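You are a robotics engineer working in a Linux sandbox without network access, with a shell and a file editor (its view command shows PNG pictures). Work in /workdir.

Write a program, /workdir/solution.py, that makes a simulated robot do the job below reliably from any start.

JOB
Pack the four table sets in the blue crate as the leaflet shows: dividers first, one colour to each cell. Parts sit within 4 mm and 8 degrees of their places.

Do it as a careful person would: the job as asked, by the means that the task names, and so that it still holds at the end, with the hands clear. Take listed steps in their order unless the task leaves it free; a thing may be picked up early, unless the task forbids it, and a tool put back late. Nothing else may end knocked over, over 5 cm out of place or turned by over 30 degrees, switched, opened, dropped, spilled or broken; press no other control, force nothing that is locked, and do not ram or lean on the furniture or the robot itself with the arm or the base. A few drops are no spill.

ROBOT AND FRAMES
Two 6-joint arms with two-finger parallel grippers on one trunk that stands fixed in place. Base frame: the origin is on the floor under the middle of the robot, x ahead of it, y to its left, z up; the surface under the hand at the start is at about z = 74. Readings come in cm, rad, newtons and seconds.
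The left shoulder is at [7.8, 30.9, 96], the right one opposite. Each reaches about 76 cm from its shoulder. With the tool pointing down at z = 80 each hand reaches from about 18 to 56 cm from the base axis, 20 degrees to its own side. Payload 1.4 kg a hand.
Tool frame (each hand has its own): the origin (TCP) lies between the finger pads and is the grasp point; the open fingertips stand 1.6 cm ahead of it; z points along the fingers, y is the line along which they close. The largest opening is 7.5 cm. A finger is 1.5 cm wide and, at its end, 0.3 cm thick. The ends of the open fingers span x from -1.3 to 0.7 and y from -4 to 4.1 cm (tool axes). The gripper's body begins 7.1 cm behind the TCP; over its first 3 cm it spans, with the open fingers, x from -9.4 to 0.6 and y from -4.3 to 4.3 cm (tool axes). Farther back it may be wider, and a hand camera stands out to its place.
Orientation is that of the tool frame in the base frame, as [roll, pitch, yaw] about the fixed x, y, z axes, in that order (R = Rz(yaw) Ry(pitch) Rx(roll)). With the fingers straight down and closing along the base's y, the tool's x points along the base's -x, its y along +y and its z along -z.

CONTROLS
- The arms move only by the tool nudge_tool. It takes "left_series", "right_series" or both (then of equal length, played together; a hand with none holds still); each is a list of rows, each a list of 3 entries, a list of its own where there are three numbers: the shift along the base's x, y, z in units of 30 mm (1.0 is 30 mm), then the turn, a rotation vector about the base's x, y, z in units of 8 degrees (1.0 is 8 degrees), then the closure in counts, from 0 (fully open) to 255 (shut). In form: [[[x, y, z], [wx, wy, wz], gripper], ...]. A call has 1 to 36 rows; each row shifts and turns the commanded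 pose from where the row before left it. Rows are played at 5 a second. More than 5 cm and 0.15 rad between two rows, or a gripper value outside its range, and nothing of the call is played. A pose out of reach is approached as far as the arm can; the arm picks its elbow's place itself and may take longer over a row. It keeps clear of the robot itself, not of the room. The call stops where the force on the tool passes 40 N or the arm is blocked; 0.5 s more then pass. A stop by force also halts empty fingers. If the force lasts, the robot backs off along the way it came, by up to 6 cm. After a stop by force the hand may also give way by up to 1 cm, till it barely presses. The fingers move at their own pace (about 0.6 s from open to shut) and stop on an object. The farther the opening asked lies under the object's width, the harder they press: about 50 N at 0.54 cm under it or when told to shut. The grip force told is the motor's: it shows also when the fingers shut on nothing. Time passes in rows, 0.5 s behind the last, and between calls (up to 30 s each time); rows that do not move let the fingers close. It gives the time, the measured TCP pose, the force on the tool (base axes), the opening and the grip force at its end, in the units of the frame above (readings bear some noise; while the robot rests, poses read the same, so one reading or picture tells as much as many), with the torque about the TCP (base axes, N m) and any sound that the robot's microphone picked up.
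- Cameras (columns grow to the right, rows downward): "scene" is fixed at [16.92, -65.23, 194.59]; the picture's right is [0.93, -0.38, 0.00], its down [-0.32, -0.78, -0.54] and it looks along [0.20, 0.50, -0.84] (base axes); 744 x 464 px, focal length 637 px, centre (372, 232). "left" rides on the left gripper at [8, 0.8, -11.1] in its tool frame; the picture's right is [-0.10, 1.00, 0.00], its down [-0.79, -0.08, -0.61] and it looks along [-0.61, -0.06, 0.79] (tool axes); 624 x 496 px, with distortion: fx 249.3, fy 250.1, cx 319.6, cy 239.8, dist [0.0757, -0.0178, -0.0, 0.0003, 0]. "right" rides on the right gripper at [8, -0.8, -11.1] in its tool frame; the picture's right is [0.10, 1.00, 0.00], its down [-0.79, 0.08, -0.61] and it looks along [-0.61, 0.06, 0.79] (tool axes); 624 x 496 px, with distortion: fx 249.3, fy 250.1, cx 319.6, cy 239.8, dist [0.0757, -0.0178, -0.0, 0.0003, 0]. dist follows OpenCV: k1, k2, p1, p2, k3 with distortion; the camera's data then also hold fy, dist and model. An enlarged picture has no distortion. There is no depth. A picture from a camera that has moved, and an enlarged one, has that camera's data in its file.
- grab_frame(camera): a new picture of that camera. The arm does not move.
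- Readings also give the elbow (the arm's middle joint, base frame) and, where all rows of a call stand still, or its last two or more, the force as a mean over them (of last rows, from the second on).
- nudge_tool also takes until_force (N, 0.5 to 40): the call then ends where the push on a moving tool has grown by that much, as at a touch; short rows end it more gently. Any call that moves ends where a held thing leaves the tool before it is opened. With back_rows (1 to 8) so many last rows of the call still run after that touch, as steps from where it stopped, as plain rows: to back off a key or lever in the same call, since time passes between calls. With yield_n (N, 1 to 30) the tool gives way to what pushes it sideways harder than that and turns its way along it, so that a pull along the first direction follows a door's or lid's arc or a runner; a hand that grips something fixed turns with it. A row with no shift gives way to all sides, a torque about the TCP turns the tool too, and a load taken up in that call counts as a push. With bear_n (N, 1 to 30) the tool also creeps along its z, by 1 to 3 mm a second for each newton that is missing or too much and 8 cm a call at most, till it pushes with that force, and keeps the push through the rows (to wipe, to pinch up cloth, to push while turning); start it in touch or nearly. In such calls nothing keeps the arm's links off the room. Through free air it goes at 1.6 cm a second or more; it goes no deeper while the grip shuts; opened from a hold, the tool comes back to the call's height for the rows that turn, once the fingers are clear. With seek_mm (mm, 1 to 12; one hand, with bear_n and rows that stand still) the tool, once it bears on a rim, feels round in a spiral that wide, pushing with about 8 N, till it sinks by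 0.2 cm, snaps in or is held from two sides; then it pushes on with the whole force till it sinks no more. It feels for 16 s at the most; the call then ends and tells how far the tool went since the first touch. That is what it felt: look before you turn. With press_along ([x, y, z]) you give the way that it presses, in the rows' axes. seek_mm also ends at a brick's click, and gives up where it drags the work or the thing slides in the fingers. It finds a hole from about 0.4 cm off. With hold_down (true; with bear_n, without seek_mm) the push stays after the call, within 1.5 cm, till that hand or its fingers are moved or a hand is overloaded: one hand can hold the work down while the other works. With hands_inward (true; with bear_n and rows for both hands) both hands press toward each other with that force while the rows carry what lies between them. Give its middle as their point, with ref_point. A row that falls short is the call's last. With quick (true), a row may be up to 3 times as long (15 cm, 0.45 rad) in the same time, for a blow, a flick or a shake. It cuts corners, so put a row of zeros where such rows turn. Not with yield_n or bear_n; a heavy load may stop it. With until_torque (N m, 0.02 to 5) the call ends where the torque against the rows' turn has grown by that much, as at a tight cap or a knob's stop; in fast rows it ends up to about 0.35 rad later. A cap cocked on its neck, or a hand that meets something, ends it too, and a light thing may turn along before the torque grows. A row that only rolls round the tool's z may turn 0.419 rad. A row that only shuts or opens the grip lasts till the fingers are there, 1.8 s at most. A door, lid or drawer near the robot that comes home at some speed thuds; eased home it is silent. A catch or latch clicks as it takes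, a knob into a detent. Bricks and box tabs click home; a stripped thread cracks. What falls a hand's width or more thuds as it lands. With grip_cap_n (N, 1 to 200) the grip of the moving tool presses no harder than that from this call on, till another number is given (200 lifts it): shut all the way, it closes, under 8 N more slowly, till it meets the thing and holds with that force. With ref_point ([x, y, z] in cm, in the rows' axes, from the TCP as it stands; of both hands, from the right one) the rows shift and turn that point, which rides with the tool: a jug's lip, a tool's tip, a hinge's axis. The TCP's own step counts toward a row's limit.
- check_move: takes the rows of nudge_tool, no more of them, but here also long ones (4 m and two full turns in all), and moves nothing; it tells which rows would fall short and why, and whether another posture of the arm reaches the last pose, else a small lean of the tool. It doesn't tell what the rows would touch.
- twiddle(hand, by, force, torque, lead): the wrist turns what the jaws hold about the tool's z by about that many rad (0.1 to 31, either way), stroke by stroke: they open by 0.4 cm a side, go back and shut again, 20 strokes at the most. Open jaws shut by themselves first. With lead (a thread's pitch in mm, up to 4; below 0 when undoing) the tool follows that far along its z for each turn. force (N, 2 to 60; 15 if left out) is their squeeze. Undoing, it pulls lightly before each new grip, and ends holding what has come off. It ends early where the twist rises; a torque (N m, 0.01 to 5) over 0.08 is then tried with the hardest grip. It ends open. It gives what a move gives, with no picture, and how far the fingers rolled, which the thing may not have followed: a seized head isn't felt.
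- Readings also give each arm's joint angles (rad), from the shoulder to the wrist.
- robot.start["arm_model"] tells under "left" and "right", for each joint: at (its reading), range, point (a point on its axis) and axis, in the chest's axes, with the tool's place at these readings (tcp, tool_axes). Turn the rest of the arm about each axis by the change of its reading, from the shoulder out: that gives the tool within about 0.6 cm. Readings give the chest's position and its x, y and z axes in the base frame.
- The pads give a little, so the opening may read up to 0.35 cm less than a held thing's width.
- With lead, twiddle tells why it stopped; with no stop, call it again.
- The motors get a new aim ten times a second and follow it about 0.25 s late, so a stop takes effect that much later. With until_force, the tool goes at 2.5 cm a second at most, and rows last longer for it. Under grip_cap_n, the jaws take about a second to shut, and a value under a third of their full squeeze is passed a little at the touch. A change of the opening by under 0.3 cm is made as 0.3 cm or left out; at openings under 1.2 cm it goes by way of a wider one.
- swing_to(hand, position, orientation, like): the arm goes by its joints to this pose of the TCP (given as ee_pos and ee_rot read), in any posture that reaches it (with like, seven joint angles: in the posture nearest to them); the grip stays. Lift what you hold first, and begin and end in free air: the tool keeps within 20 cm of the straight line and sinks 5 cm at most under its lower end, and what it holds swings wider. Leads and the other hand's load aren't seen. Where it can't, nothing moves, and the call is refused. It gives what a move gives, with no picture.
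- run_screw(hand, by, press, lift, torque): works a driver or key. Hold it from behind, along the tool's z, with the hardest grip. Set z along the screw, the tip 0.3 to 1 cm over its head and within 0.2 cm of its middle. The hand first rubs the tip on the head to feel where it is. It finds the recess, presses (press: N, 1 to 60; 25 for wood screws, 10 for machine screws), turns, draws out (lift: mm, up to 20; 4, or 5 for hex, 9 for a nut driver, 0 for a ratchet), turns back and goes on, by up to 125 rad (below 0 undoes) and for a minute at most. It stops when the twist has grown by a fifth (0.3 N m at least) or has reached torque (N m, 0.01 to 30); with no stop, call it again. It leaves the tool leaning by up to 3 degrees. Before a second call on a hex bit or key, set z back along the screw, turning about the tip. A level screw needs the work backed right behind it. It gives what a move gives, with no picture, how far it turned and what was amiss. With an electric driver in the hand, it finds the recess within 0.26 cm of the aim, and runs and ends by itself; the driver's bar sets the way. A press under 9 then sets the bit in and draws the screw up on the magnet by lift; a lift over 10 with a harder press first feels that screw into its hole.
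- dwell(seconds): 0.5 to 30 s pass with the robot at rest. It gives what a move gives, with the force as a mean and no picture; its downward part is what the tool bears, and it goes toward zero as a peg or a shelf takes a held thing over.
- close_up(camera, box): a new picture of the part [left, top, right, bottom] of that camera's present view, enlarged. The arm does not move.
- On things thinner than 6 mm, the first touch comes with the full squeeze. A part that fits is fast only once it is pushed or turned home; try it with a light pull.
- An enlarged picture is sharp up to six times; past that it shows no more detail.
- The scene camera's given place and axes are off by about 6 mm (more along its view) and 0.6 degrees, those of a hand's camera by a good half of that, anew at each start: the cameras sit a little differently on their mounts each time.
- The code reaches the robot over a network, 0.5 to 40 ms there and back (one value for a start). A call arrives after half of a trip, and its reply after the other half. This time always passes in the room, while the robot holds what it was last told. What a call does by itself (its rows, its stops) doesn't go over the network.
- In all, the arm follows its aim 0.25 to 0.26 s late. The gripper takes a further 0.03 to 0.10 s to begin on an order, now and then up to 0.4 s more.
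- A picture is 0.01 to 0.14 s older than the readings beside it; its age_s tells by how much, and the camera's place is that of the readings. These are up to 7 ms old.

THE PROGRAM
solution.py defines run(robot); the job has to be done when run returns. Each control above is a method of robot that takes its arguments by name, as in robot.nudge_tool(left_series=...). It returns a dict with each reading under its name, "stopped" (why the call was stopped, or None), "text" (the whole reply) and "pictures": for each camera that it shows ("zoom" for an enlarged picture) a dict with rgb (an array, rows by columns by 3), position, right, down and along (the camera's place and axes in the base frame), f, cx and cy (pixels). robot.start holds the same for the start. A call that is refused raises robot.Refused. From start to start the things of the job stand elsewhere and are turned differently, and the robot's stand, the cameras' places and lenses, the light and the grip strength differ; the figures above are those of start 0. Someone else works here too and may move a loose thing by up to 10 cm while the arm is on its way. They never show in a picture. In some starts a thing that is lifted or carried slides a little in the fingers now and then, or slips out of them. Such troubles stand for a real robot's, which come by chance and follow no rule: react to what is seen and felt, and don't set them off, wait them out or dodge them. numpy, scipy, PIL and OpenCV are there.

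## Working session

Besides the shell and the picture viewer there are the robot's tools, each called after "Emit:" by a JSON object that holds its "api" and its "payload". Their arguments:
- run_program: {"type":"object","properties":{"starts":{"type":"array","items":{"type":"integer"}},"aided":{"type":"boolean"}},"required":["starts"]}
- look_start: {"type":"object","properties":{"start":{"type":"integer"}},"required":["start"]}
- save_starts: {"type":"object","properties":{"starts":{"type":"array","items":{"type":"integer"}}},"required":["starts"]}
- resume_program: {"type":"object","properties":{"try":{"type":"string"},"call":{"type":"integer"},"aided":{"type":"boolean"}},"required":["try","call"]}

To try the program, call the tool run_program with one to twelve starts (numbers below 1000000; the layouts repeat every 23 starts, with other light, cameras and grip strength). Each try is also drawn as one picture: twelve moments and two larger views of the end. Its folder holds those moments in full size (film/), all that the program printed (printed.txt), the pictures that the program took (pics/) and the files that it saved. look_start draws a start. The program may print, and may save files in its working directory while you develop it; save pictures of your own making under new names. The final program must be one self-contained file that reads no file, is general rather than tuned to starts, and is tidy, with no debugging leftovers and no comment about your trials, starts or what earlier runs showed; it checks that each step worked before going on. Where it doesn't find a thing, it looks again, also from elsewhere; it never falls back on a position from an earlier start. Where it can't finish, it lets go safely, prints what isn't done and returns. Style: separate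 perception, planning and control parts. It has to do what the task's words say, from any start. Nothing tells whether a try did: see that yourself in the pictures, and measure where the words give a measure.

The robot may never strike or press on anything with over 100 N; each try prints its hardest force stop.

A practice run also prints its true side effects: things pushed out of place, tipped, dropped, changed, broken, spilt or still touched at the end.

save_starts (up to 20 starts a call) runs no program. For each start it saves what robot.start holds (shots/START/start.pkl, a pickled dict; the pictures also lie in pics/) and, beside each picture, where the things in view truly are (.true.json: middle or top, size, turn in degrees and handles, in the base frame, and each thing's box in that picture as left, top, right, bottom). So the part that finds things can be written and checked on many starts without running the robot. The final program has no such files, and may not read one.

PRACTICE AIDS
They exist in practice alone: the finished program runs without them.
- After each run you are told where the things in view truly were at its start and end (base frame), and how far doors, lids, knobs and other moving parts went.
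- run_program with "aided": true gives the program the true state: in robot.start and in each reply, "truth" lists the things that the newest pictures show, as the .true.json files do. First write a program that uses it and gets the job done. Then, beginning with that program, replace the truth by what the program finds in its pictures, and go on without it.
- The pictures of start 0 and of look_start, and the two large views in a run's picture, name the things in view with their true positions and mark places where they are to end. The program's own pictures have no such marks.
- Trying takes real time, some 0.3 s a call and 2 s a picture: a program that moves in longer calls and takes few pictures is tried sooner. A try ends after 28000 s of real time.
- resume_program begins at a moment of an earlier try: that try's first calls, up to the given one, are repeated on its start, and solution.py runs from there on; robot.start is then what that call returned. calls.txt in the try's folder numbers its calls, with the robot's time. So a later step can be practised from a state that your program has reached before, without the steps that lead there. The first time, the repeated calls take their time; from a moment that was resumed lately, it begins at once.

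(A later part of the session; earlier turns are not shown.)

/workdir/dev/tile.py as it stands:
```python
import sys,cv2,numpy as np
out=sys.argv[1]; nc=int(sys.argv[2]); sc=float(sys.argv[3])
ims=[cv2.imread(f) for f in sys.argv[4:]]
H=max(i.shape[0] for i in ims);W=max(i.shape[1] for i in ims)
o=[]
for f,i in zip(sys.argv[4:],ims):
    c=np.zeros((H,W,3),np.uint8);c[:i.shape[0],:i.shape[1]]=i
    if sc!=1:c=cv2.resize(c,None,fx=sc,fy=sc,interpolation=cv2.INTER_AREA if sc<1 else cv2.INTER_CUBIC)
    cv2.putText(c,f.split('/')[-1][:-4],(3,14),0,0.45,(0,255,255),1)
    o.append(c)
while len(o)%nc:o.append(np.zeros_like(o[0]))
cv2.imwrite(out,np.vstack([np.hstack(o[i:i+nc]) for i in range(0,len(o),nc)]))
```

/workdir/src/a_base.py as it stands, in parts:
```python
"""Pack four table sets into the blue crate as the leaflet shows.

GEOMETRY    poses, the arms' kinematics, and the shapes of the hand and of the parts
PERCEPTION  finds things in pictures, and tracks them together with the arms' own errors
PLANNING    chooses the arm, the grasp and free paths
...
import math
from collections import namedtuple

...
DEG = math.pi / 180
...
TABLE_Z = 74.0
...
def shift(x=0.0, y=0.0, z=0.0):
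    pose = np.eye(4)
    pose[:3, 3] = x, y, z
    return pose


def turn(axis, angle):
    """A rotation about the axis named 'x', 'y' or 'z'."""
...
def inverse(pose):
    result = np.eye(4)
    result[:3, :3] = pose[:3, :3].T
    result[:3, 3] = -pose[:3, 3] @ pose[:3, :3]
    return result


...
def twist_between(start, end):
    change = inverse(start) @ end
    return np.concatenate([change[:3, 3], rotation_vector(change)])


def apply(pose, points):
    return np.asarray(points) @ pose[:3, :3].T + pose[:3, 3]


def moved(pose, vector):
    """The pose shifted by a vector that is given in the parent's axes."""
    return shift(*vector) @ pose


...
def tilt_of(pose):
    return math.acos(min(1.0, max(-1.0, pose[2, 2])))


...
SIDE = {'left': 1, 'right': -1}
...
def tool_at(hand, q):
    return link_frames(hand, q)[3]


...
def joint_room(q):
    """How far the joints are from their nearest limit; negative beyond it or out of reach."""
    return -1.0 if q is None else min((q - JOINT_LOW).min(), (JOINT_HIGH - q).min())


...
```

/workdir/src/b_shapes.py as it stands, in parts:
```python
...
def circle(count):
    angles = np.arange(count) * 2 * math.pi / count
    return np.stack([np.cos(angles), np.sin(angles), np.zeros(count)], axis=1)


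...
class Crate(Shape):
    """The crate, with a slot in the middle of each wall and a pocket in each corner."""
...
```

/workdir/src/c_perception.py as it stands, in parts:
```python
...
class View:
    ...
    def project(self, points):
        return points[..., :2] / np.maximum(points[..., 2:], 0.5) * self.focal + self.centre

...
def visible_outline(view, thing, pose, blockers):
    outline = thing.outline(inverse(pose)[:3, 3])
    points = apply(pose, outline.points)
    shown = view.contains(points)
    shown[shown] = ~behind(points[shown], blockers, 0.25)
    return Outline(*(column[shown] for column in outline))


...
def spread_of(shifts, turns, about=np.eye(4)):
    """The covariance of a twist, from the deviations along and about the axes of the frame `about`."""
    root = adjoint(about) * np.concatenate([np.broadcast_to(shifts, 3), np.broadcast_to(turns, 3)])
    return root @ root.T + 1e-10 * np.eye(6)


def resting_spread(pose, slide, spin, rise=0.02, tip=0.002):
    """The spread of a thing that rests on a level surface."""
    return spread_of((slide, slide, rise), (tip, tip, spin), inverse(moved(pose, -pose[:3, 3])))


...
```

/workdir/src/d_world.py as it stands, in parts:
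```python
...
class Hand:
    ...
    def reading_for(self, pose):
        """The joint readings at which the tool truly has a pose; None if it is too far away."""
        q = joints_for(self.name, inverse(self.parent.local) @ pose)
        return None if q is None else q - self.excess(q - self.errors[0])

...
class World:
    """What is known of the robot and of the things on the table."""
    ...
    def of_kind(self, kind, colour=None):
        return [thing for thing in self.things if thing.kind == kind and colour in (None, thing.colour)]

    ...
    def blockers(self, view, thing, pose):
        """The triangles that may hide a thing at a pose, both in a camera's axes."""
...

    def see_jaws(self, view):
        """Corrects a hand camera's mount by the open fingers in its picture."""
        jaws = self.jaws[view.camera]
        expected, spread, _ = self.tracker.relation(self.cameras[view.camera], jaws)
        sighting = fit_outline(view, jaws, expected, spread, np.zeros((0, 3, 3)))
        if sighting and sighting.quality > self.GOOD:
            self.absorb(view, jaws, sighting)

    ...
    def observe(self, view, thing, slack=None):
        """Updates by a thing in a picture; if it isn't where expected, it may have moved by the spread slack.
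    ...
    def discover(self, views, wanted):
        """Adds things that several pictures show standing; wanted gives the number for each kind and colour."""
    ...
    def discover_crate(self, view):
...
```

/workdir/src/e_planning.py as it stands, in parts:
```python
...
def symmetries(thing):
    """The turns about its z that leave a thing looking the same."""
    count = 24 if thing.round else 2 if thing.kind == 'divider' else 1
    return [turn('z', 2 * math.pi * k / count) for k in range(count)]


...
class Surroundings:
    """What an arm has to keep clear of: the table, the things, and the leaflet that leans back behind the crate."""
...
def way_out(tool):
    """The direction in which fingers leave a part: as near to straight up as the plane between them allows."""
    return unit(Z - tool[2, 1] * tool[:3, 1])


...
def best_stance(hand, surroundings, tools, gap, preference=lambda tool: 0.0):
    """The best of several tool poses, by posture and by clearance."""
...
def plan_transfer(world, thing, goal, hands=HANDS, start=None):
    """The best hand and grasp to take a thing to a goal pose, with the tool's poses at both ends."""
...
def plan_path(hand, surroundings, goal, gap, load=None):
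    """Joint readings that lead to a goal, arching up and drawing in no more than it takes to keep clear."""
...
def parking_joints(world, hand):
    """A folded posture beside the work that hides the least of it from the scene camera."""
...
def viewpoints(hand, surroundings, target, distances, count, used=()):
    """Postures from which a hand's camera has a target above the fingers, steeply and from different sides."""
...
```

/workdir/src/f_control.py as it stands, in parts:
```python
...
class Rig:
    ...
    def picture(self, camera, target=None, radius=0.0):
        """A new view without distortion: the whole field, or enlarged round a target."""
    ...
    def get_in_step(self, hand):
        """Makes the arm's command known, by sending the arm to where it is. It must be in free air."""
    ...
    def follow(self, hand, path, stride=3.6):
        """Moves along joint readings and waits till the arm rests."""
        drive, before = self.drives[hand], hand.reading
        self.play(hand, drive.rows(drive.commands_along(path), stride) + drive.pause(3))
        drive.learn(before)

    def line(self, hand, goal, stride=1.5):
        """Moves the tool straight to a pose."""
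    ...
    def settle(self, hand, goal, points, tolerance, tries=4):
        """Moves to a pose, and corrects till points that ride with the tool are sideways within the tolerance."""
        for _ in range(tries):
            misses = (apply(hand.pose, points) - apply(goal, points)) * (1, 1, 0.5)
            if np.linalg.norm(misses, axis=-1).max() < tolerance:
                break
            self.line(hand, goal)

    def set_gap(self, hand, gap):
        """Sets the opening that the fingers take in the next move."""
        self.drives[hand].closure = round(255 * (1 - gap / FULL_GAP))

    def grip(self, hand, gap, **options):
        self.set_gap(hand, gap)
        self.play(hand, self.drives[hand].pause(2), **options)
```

```bash
cd /workdir; cat > src/g_task.py <<'E'


# ======================================================================================================
# TASK
# ======================================================================================================

class Setback(Exception):
    """A step did not work out and may be tried again."""


# How far above its place a part first meets what guides it in.
ENTRY_HEIGHTS = {'divider': Crate.HEIGHT - Crate.FLOOR, 'spoon': Crate.POCKET_TOP - Crate.FLOOR,
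                 'dish': 0.3, 'bowl': 0.0, 'cup': 0.0}


def lowest_points(thing):
    """The points of a part that have to meet their place."""
    return np.array([-12.7 * X, 12.7 * X] if thing.kind == 'divider' else [0 * X])


class Packer:
    def __init__(self, robot):
        self.world = World(robot.start)
        self.rig = Rig(robot, self.world)
        self.steps = leaflet_steps()
        self.parked = set()
        self.placed = {}

    # --- moving ---------------------------------------------------------------------------------------

    def park(self, hand):
        if hand not in self.parked:
            self.rig.get_in_step(hand)
            self.rig.follow(hand, plan_path(hand, Surroundings(self.world), parking_joints(self.world, hand), hand.gap))
            self.parked.add(hand)

    def travel(self, hand, q, gap=None, load=None):
        """Takes an arm to joint readings, with the other arm out of the way."""
        for other in self.world.hands.values():
            if other is not hand:
                self.park(other)
        self.parked.discard(hand)
        self.rig.get_in_step(hand)
        if gap is not None:
            self.rig.set_gap(hand, gap)
        self.rig.follow(hand, plan_path(hand, Surroundings(self.world, [load]), q, max(gap or 0, hand.gap), load))

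    # --- looking --------------------------------------------------------------------------------------

    def slack(self, thing):
        """How a thing may have moved since it was last seen."""
        if isinstance(thing.parent, Hand):
            return spread_of((0.4, 0.05, 0.4), (0.02, 0.08, 0.02), inverse(thing.local) @ shift(z=0.7))
        return resting_spread(thing.pose, 0.5, SPIN_DOUBT[thing.kind], 0.05, 0.005)

    def look(self, camera, target=None, radius=0.0):
        """Takes a picture and updates all that it shows. Gives the view and, per thing, whether it was found."""
        view = self.rig.picture(camera, target, radius)
        return view, {thing: self.world.observe(view, thing, self.slack(thing)) for thing in self.world.things}

    def find_crate(self):
        for hand in self.world.hands.values():
            self.world.see_jaws(self.rig.picture(hand.name))
            self.park(hand)
        if not self.world.discover_crate(self.rig.picture('scene', (45, 15, TABLE_Z), 35)):
            raise Setback('the crate was not found')

    def survey(self):
        """Finds the parts beside the crate, and learns each arm's errors from views of the crate on the way."""
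        world, views = self.world, []
        wanted = Counter((place.kind, place.colour) for step in self.steps for place in step)
        for name in ('right', 'left'):
            hand, above = world.hands[name], Surroundings(world, floor=TABLE_Z + 14)
            middle, beside = apply(world.crate.pose, [0 * Y, 32 * SIDE[name] * Y])
            for q in viewpoints(hand, above, middle, (33, 40), 4):
                self.travel(hand, q)
                world.see_jaws(self.look(name)[0])
            for q in viewpoints(hand, above, beside, (36, 42), 3):
                self.travel(hand, q)
                view = self.look(name)[0]
                views.append((view, inverse(world.crate.pose) @ view.pose))
        for view, local in views:
            view.pose = world.crate.pose @ local
        world.discover([view for view, _ in views], wanted)

    # --- one part -------------------------------------------------------------------------------------

    def goal(self, place):
        return self.world.crate.pose @ place.local

    def pick(self, thing, plan):
        hand, grasp, rig = plan.hand, plan.grasp, self.rig
        reach = inverse(thing.pose) @ plan.pick
        self.travel(hand, hand.reading_for(moved(plan.pick, 5 * way_out(plan.pick))), grasp.entry_gap)
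        if not self.look(hand.name)[1][thing]:
            raise Setback(f'the {thing} is not where it was')
        tool = thing.pose @ reach
        rig.settle(hand, moved(tool, 2.5 * way_out(tool)), [Z], 0.2)
        self.look(hand.name)
        rig.settle(hand, thing.pose @ reach, [Z], 0.12)
        self.look(hand.name)
        leaning = np.linalg.norm(twist_between(grasp.closing, grasp.holding)[3:])
        if leaning > 5 * DEG:
            rig.grip(hand, grasp.width + 1.9 * math.sin(leaning) - 0.15)
            rig.line(hand, moved(hand.pose, 1.8 * Z), 0.6)
        rig.grip(hand, 0)
        held = inverse(grasp.holding) @ grasp.closing @ inverse(hand.pose) @ thing.pose
        self.world.put(thing, hand.pose @ held, spread_of((0.3, 0.2, 0.3), (0.12 if thing.round else 0.04, 0.06, 0.05),
                                                          inverse(held) @ shift(z=0.7)), hand)
        rig.line(hand, moved(plan.pick, LIFT * Z))
        self.look(hand.name)
        self.look('scene', apply(thing.pose, thing.shape.middle), 9)
        if hand.gap < 0.05:
            raise Setback(f'the {thing} is not in the fingers')

    def put_down(self, thing, place, plan):
        hand, rig = plan.hand, self.rig
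        drop = best_stance(hand, Surroundings(self.world, [thing]),
                           [self.goal(place) @ spin @ inverse(thing.local) for spin in symmetries(thing)],
                           plan.grasp.exit_gap).tool
        if drop is None:
            drop = min((self.goal(place) @ spin @ inverse(thing.local) for spin in symmetries(thing)),
                       key=lambda tool: np.linalg.norm(twist_between(tool, plan.drop)[3:]))
        spin = inverse(self.goal(place)) @ drop @ thing.local

        def tool_above(height):
            return moved(self.goal(place) @ spin @ inverse(thing.local), height * Z)

        entry = ENTRY_HEIGHTS[thing.kind]
        self.travel(hand, hand.reading_for(tool_above(LIFT)), load=thing)
        self.look(hand.name)
        rig.settle(hand, tool_above(entry + 1.2), apply(thing.local, lowest_points(thing)), 0.25)
        self.look('scene', self.world.crate.pose[:3, 3], 17)
        self.look(hand.name)
        rig.settle(hand, tool_above(entry + 0.4), apply(thing.local, lowest_points(thing)), 0.1, 6)
        self.look(hand.name)
        if entry > 1:
            rig.line(hand, tool_above(entry - 0.8), 0.5)
        rig.line(hand, tool_above(-0.2), 0.7)
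        self.look(hand.name)
        rig.grip(hand, plan.grasp.exit_gap)
        pose = self.goal(place) @ spin
        self.world.put(thing, pose, resting_spread(pose, 0.25, SPIN_DOUBT[thing.kind], 0.25, 0.03), self.world.crate)
        rig.line(hand, moved(hand.pose, 5 * way_out(hand.pose)))
        self.look(hand.name)
        self.look('scene', self.world.crate.pose[:3, 3], 17)

    def do_step(self, places):
        for colour in dict.fromkeys(place.colour for place in places):
            own = [place for place in places if place.colour == colour]
            things = self.world.of_kind(own[0].kind, colour)
            costs = {(thing, i): min(50, plan_transfer(self.world, thing, self.goal(place)).cost)
                     for thing in things for i, place in enumerate(own)}
            order = min(itertools.permutations(things), key=lambda o: sum(costs[t, i] for i, t in enumerate(o)))
            for thing, place in zip(order, own):
                plan = plan_transfer(self.world, thing, self.goal(place))
                if plan.hand is None:
                    print('no plan', thing)
                    continue
                try:
                    self.pick(thing, plan)
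                    self.put_down(thing, place, plan)
                except (Setback, Blocked) as trouble:
                    print(trouble)
                    self.rig.grip(plan.hand, plan.grasp.entry_gap)
                    self.world.put(thing, thing.pose, spread_of(1, 0.05))

    def pack(self):
        self.find_crate()
        self.survey()
        for places in self.steps:
            self.do_step(places)
        for hand in self.world.hands.values():
            self.park(hand)


def run(robot):
    Packer(robot).pack()
E
sed -i 's/from collections import namedtuple/from collections import Counter, namedtuple/' src/a_base.py
cat > src/z_dev.py <<'E'


# ---- development hooks ----
import pickle as _pk, time as _tm, traceback as _tb
np.set_printoptions(precision=2, suppress=True, linewidth=200)
_F = None; _EV = []; _S = dict(n=0, t=0, truth=None, sight=[], depth=0, ids={})
def _log(*a): print('%4d %6.1f' % (_S['n'], _S['t']), *a, file=_F, flush=True)
def _id(t): return _S['ids'].setdefault(t, len(_S['ids']))
def _nm(t): return '%s%s%d' % (t.colour[0], t.kind[:2], _id(t))
def _tw(a, b): return twist_between(a, b) * [10, 10, 10, 57.3, 57.3, 57.3]
class _Proxy:
    def __init__(s, r): s._r = r; s.start = r.start; s.Refused = r.Refused
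    def __getattr__(s, name):
        def f(**k):
            r = getattr(s._r, name)(**k); _S['n'] += 1; _S['t'] = r.get('time', _S['t'])
            if r.get('pictures'): _S['truth'] = r.get('truth')
            if r.get('stopped') or any(w in r['text'] for w in ('sound', 'heard', 'thud', 'click', 'out of reach')): _log('TEXT', r['stopped'], r['text'][:200].replace('\n', ' | '))
            return r
        return f
def _wrap(cls, name):
    def deco(f):
        orig = getattr(cls, name); setattr(cls, name, lambda *a, **k: f(orig, *a, **k))
    return deco
@_wrap(World, 'read')
def _(o, w, reply, commands=None):
    o(w, reply, commands); _S['reply'] = reply
    if commands: _EV.append(('read', _S['n'], {k: v for k, v in reply.items() if k.startswith(('left', 'right', 'time'))}, {h.name: np.array(q) for h, q in commands.items()}))
@_wrap(World, 'put')
def _(o, w, t, pose, spread, parent=None):
    o(w, t, pose, spread, parent)
    _EV.append(('put', _id(t), t.kind, t.colour, t.local, spread, parent and getattr(parent, 'name', 'crate')))
@_wrap(World, 'view')
def _(o, w, camera, picture):
    v = o(w, camera, picture); v.n = _S['n']; _EV.append(('view', v.n, camera, _S['truth'])); return v
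@_wrap(World, 'see_jaws')
def _(o, w, v): _EV.append(('jaws', v.n)); o(w, v)
@_wrap(World, 'fit')
def _(o, *a): g = o(*a); _S['sight'].append(g); return g
@_wrap(World, 'observe')
def _(o, w, v, t, slack=None):
    _EV.append(('observe', v.n, _id(t), slack)); _S['sight'] = []; r = o(w, v, t, slack)
    v.__dict__.setdefault('res', {})[t] = (r, [g for g in _S['sight'] if g]); return r
def _truth_rel(w, t):
    T = _S['truth']; T = T.get('things') if isinstance(T, dict) else T
    for x in T or []:
        if x['name'] == 'blue crate': _S['crate'] = shift(*x['centre'][:2], 74) @ turn('z', (x['yaw'] + 90) * DEG)
    if 'crate' not in _S: return ''
    est = apply(inverse(w.crate.pose) @ t.pose, t.shape.middle)
    c = [(apply(inverse(_S['crate']), x['centre']), x) for x in T or [] if x['name'].startswith(t.colour) and x['name'].endswith(t.kind)]
    c = [e for e in c if np.linalg.norm(e[0] - est) < 6]
    return 'true-est %s tilt %s/%.0f' % (((c[0][0] - est) * 10).round(1), c[0][1]['tilt'], tilt_of(t.pose) / DEG) if c else ''
@_wrap(Packer, 'look')
def _(o, p, *a, **k):
    w = p.world; f = _S.get('focus'); before = f and inverse(w.cameras[a[0]].pose) @ f.pose
    v, res = o(p, *a, **k)
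    im = cv2.resize(np.clip(v.rgb[:, :, ::-1] * 1.3, 0, 255).astype(np.uint8), None, fx=1.5, fy=1.5, interpolation=cv2.INTER_CUBIC); s = ''
    for t, (r, gs) in getattr(v, 'res', {}).items():
        pose = inverse(v.pose) @ t.pose
        if r is None and t is not f: continue
        u = (v.project(apply(pose, visible_outline(v, t, pose, w.blockers(v, t, pose)).points)) + .5) * 1.5 - .5
        for q in u: cv2.circle(im, (int(q[0] * 16), int(q[1] * 16)), 10, (255, 0, 255) if r else (0, 0, 255), -1, cv2.LINE_AA, 4)
        txt = '/'.join('%.2f(%.0f)' % (g.quality, g.surprise) for g in gs)
        if t is f or t is w.crate or not r: s += ' %s%s:%s,%d' % ('' if r else '!', _nm(t), txt, len(u))
    cv2.putText(im, str(v.n), (5, 20), 0, .7, (0, 255, 255), 2); cv2.imwrite('ov%03d.jpg' % v.n, im if v.camera == 'scene' else im[:570])
    _log('look', v.camera[0], s, *(('| d', _tw(before, inverse(v.pose) @ f.pose).round(1), _truth_rel(w, f)) if f else ()))
    return v, res
@_wrap(Rig, 'follow')
def _(o, rig, h, path, *a, **k):
    q0 = h.reading.copy(); o(rig, h, path, *a, **k); _EV.append(('follow', _S['n'], h.name, q0, path[-1], rig.drives[h].command, h.reading.copy(), rig.drives[h].heading.copy()))
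    a, b, c = (tool_at(h.name, q) for q in (q0, path[-1], h.reading))
    _log('  move', h.name[0], 'by', (b - a)[:3, 3], 'miss', ((c - b)[:3, 3] * 10).round(1), 'dq', ((h.reading - path[-1]) * 1000).round().astype(int), 'F', np.round(_S['reply'][h.name + '_force']).astype(int), 'gap', h.gap)
@_wrap(Rig, 'grip')
def _(o, rig, h, gap, **k): o(rig, h, gap, **k); _log('  grip', round(gap, 2), k, '->', h.gap, h.grip_force)
@_wrap(Packer, 'pick')
def _(o, p, t, plan):
    _S['focus'] = t; _log('PICK', _nm(t), plan.hand.name, 'cost %.1f' % plan.cost, t.pose[:3, 3], 'z', plan.pick[:3, 2], 'x', plan.pick[:3, 0]); r = o(p, t, plan)
    _log('HELD', _tw(inverse(plan.grasp.holding), t.local)[:3].round(1), 'axis in tool', t.local[:3, 2], 'planned', inverse(plan.grasp.holding)[:3, 2]); return r
@_wrap(Packer, 'put_down')
def _(o, p, t, place, *a):
    _log('PUT', _nm(t), place.local[:3, 3]); r = o(p, t, place, *a)
    _log('PLACED', _nm(t), ((t.local - place.local)[:3, 3] * 10).round(1), 'tilt %.1f' % (tilt_of(t.local) / DEG)); return r
@_wrap(Packer, 'survey')
def _(o, p):
    o(p); _log('SURVEY', len(p.world.things), *['%s %s' % (_nm(t), t.pose[:2, 3].round(1)) for t in p.world.things])
_run = run
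def run(robot):
    global _F; _F = open('log.txt', 'w'); t0 = _tm.time()
    st = {k: v for k, v in robot.start.items() if k != 'pictures'}; st['pictures'] = {c: {k: v for k, v in p.items() if k != 'rgb'} for c, p in robot.start['pictures'].items()}
    try: _run(_Proxy(robot))
    except Exception: _log(_tb.format_exc()); print(_tb.format_exc()[-600:])
    finally: _pk.dump((st, _EV), open('events.pkl', 'wb')); print('real %.0f s cpu %.0f' % (_tm.time() - t0, _tm.process_time()))
E
cat > dev/build.sh <<'E'
cd /workdir; if [ "$1" = final ]; then cat src/[a-y]_*.py > solution.py; else cat src/[a-z]_*.py $1 > solution.py; fi; python3 -c "import solution"; wc -l solution.py
E
cat > dev/x1.py <<'E'
_ls=leaflet_steps
def leaflet_steps(): return _ls()
@_wrap(Packer,'do_step')
def _(o,p,places):
    if places[0].kind=='divider': o(p,places)
E
sh dev/build.sh dev/x1.py
```

```text
1643 solution.py
```

Emit:
{"api": "run_program", "payload": {"starts": [3,11], "aided": true}}

```text
start 3: the program ran to its end; ended at 9 s after 7 calls; force stops 0; side effects: none; picture: runs/009_start3/film.png
truly, at the start (base frame, cm): blue crate middle [39.5, 7.0, 76.3], turned -90.0 degrees; yellow divider middle [51.5, -24.0, 76.5], turned -90.0 degrees; red divider middle [54.8, -24.0, 76.5], turned -90.0 degrees; white side dish middle [29.7, 44.2, 75.6], turned -90.0 degrees; white soup bowl middle [29.5, -14.5, 76.7], turned -90.0 degrees; white tasting cup middle [52.5, 48.5, 77.2], turned -90.0 degrees; white soup spoon middle [28.0, -36.8, 80.7], turned -90.0 degrees; green side dish middle [29.7, 30.7, 75.6], turned -90.0 degrees; green soup bowl middle [29.5, -26.3, 76.7], turned -90.0 degrees; green tasting cup middle [52.5, 40.7, 77.2], turned -90.0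 degrees; green soup spoon middle [33.6, -36.8, 80.7], turned -90.0 degrees; white side dish middle [42.2, 44.2, 75.6], turned -90.0 degrees; white soup bowl middle [41.7, -26.3, 76.7], turned -90.0 degrees; white tasting cup middle [52.5, 25.1, 77.2], turned -90.0 degrees; white soup spoon middle [39.2, -36.8, 80.7], turned -90.0 degrees; green side dish middle [42.2, 30.7, 75.6], turned -90.0 degrees
truly, at the end (base frame, cm): blue crate middle [39.5, 7.0, 76.3], turned -90.0 degrees; yellow divider middle [51.5, -24.0, 76.5], turned -90.0 degrees; red divider middle [54.8, -24.0, 76.5], turned -90.0 degrees; white side dish middle [29.7, 44.2, 75.6], turned -90.0 degrees; white soup bowl middle [29.5, -14.5, 76.7], turned -90.0 degrees; white tasting cup middle [52.5, 48.5, 77.2], turned -90.0 degrees; white soup spoon middle [28.0, -36.8, 80.7], turned -90.0 degrees; green side dish middle [29.7, 30.7, 75.6], turned -90.0 degrees; green soup bowl middle [29.5, -26.3, 76.7], turned -90.0 degrees; green tasting cup middle [52.5, 40.7, 77.2], turned -90.0 degrees; green soup spoon middle [33.6, -36.8, 80.7], turned -90.0 degrees; white side dish middle [42.2, 44.2, 75.6], turned -90.0 degrees; white soup bowl middle [41.7, -26.3, 76.7], turned -90.0 degrees; white tasting cup middle [52.5, 25.1, 77.2], turned -90.0 degrees; white soup spoon middle [39.2, -36.8, 80.7], turned -90.0 degrees; green side dish middle [42.2, 30.7, 75.6], turned -90.0 degrees
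Traceback (most recent call last):
  File "solution.py", line 1636, in run
    try: _run(_Proxy(robot))
         ~~~~^^^^^^^^^^^^^^^
  File "solution.py", line 1547, in run
    Packer(robot).pack()
    ~~~~~~~~~~~~~~~~~~^^
  File "solution.py", line 1538, in pack
    self.find_crate()
    ~~~~~~~~~~~~~~~^^
  File "solution.py", line 1435, in find_crate
    raise Setback('the crate was not found')
<run_path>.Setback: the crate was not found

real 12 s cpu 1

start 11: the program ran to its end; ended at 45 s after 21 calls; force stops 0; side effects: none; picture: runs/009_start11/film.png
truly, at the start (base frame, cm): blue crate middle [49.5, 27.0, 76.3], turned -90.0 degrees; yellow divider middle [61.2, -4.4, 76.5], turned -90.0 degrees; red divider middle [64.5, -4.4, 76.5], turned -90.0 degrees; white side dish middle [39.7, 64.2, 75.6], turned -90.0 degrees; white soup bowl middle [39.2, 5.3, 76.7], turned -90.0 degrees; white tasting cup middle [62.5, 68.5, 77.2], turned -90.0 degrees; white soup spoon middle [37.6, -17.0, 80.7], turned -90.0 degrees; green side dish middle [39.7, 50.7, 75.6], turned -90.0 degrees; green soup bowl middle [39.1, -6.5, 76.7], turned -90.0 degrees; green tasting cup middle [62.5, 60.7, 77.2], turned -90.0 degrees; green soup spoon middle [43.2, -17.0, 80.7], turned -90.0 degrees; white side dish middle [52.2, 64.2, 75.6], turned -90.0 degrees; white soup bowl middle [51.3, -6.6, 76.7], turned -90.0 degrees; white tasting cup middle [62.5, 45.1, 77.2], turned -90.0 degrees; white soup spoon middle [48.8, -17.1, 80.7], turned -90.0 degrees; green side dish middle [52.2, 50.7, 75.6], turned -90.0 degrees
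truly, at the end (base frame, cm): blue crate middle [49.5, 27.0, 76.3], turned -90.0 degrees; yellow divider middle [61.2, -4.4, 76.5], turned -90.0 degrees; red divider middle [64.5, -4.4, 76.5], turned -90.0 degrees; white side dish middle [39.7, 64.2, 75.6], turned -90.0 degrees; white soup bowl middle [39.2, 5.3, 76.7], turned -90.0 degrees; white tasting cup middle [62.5, 68.5, 77.2], turned -90.0 degrees; white soup spoon middle [37.6, -17.0, 80.7], turned -90.0 degrees; green side dish middle [39.7, 50.7, 75.6], turned -90.0 degrees; green soup bowl middle [39.1, -6.5, 76.7], turned -90.0 degrees; green tasting cup middle [62.5, 60.7, 77.2], turned -90.0 degrees; green soup spoon middle [43.2, -17.0, 80.7], turned -90.0 degrees; white side dish middle [52.2, 64.2, 75.6], turned -90.0 degrees; white soup bowl middle [51.3, -6.6, 76.7], turned -90.0 degrees; white tasting cup middle [62.5, 45.1, 77.2], turned -90.0 degrees; white soup spoon middle [48.8, -17.1, 80.7], turned -90.0 degrees; green side dish middle [52.2, 50.7, 75.6], turned -90.0 degrees
real 53 s cpu 8
```

```bash
cd /workdir; wc -l src/*; cat runs/009_start3/log.txt | head -4; cat runs/009_start11/log.txt; cut -c1-150 runs/009_start3/calls.txt; ls runs/009_start3/pics; python3 dev/tile.py dev/a.png 2 1 runs/009_start3/pics/007_zoom.png runs/009_start3/pics/001_zoom.png
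```

```text
  172 src/a_base.py
  207 src/b_shapes.py
  293 src/c_perception.py
  340 src/d_world.py
  220 src/e_planning.py
  137 src/f_control.py
  178 src/g_task.py
   91 src/z_dev.py
 1638 total
   3    4.2   move l by [-8.87  8.33  3.82] miss [ 0.2 -0.1 -1.9] dq [ 1  7  1 -1  0 -3] F [5 3 3] gap 7.5
   6    9.2   move r by [-21.87 -23.24   3.36] miss [-0.3  1.1 -2.7] dq [4 6 6 0 5 0] F [ 3 -5  3] gap 7.5
   7    9.2 Traceback (most recent call last):
  File "solution.py", line 1636, in run
   3    4.2   move l by [-2.09 -2.04 -1.8 ] miss [ 0.6 -0.7 -1.7] dq [4 6 2 0 0 0] F [5 4 3] gap 7.49
   6    8.3   move r by [-7.7  -5.56  3.7 ] miss [ 1.4  0.3 -1.6] dq [ 4  6  1 -3 -2  0] F [ 5 -4  2] gap 7.49
   8   13.1   move r by [16.66 35.49 -6.18] miss [-0.9  0.4 -0.4] dq [ -3   1  -1   4 -11   2] F [ 0 -1  4] gap 7.49
   9   13.1 look r  bcr0:0.87(13),164
  10   14.5   move r by [ 0.09 -0.04  0.04] miss [ 0.1 -0.6 -0.5] dq [-2  0  2 -1  0  1] F [5 1 2] gap 7.49
  11   14.5 look r  bcr0:0.84(0)/0.83(0),164
  12   15.9   move r by [-0.01  0.06  0.05] miss [-0.3 -0.3 -0. ] dq [0 0 0 2 0 0] F [-1 -2 -4] gap 7.49
  13   15.9 look r  bcr0:0.88(0),163
  14   20.6   move r by [-16.77 -35.49   6.34] miss [-1.  -1.3 -1.4] dq [ 7  5  1 -2 21  5] F [ 0  1 -4] gap 7.49
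  15   25.4   move l by [13.73  5.04 -0.64] miss [-0.2 -0.3  0.3] dq [ 1 -4  5 -5  1  4] F [-1  1  3] gap 7.49
  16   25.4 look l  bcr0:0.99(7),125
  17   31.6   move l by [ 4.15 -6.41 -0.02] miss [-0.   0.4 -1.6] dq [ 0  6 -2  3  2 -1] F [-3 -2 -2] gap 7.49
  18   31.6 look l  bcr0:1.00(0),31
  19   35.8   move l by [-4.01  1.93 -1.19] miss [-1.8 -0.2 -1.3] dq [-2 -1  4  2  1  2] F [-4 -2 -3] gap 7.49
  20   35.8 look l  bcr0:0.94(5),81
  20   35.8 SURVEY 12 bcr0 [49.5 27.2] gdi1 [51.8 51.1] gdi2 [39.2 50.7] gcu3 [62.2 61.2] wbo4 [39.8  5.4] gcu5 [62.  53.6] gbo6 [40.  -6.2] wdi7 [51.5 64.5] wdi8 [39.  64.1] gbo9 [52.1  5.8] wbo10 [52.1 -6.1] wsp11 [ 38.3 -16.4]
  21   45.0   move l by [-13.68  -0.47   2.33] miss [-1.3  2.3 -0. ] dq [ -1   4  -3   0  11 -10] F [ 0 -1 -3] gap 7.49
1 0.1 s close_up
2 0.9 s swing_to
3 4.2 s nudge_tool
4 4.2 s close_up
5 5.0 s swing_to
6 9.2 s nudge_tool
7 9.2 s close_up
000_left.json
000_left.png
000_right.json
000_right.png
000_scene.json
000_scene.png
001_zoom.json
001_zoom.png
004_zoom.json
004_zoom.png
008_zoom.json
008_zoom.png[ WARN:0@0.006] global loadsave.cpp:275 findDecoder imread_('runs/009_start3/pics/007_zoom.png'): can't open/read file: check file path/integrity
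Traceback (most recent call last):
  File "/workdir/dev/tile.py", line 4, in <module>
    H=max(i.shape[0] for i in ims);W=max(i.shape[1] for i in ims)
  File "/workdir/dev/tile.py", line 4, in <genexpr>
    H=max(i.shape[0] for i in ims);W=max(i.shape[1] for i in ims)
          ^^^^^^^
AttributeError: 'NoneType' object has no attribute 'shape'
```

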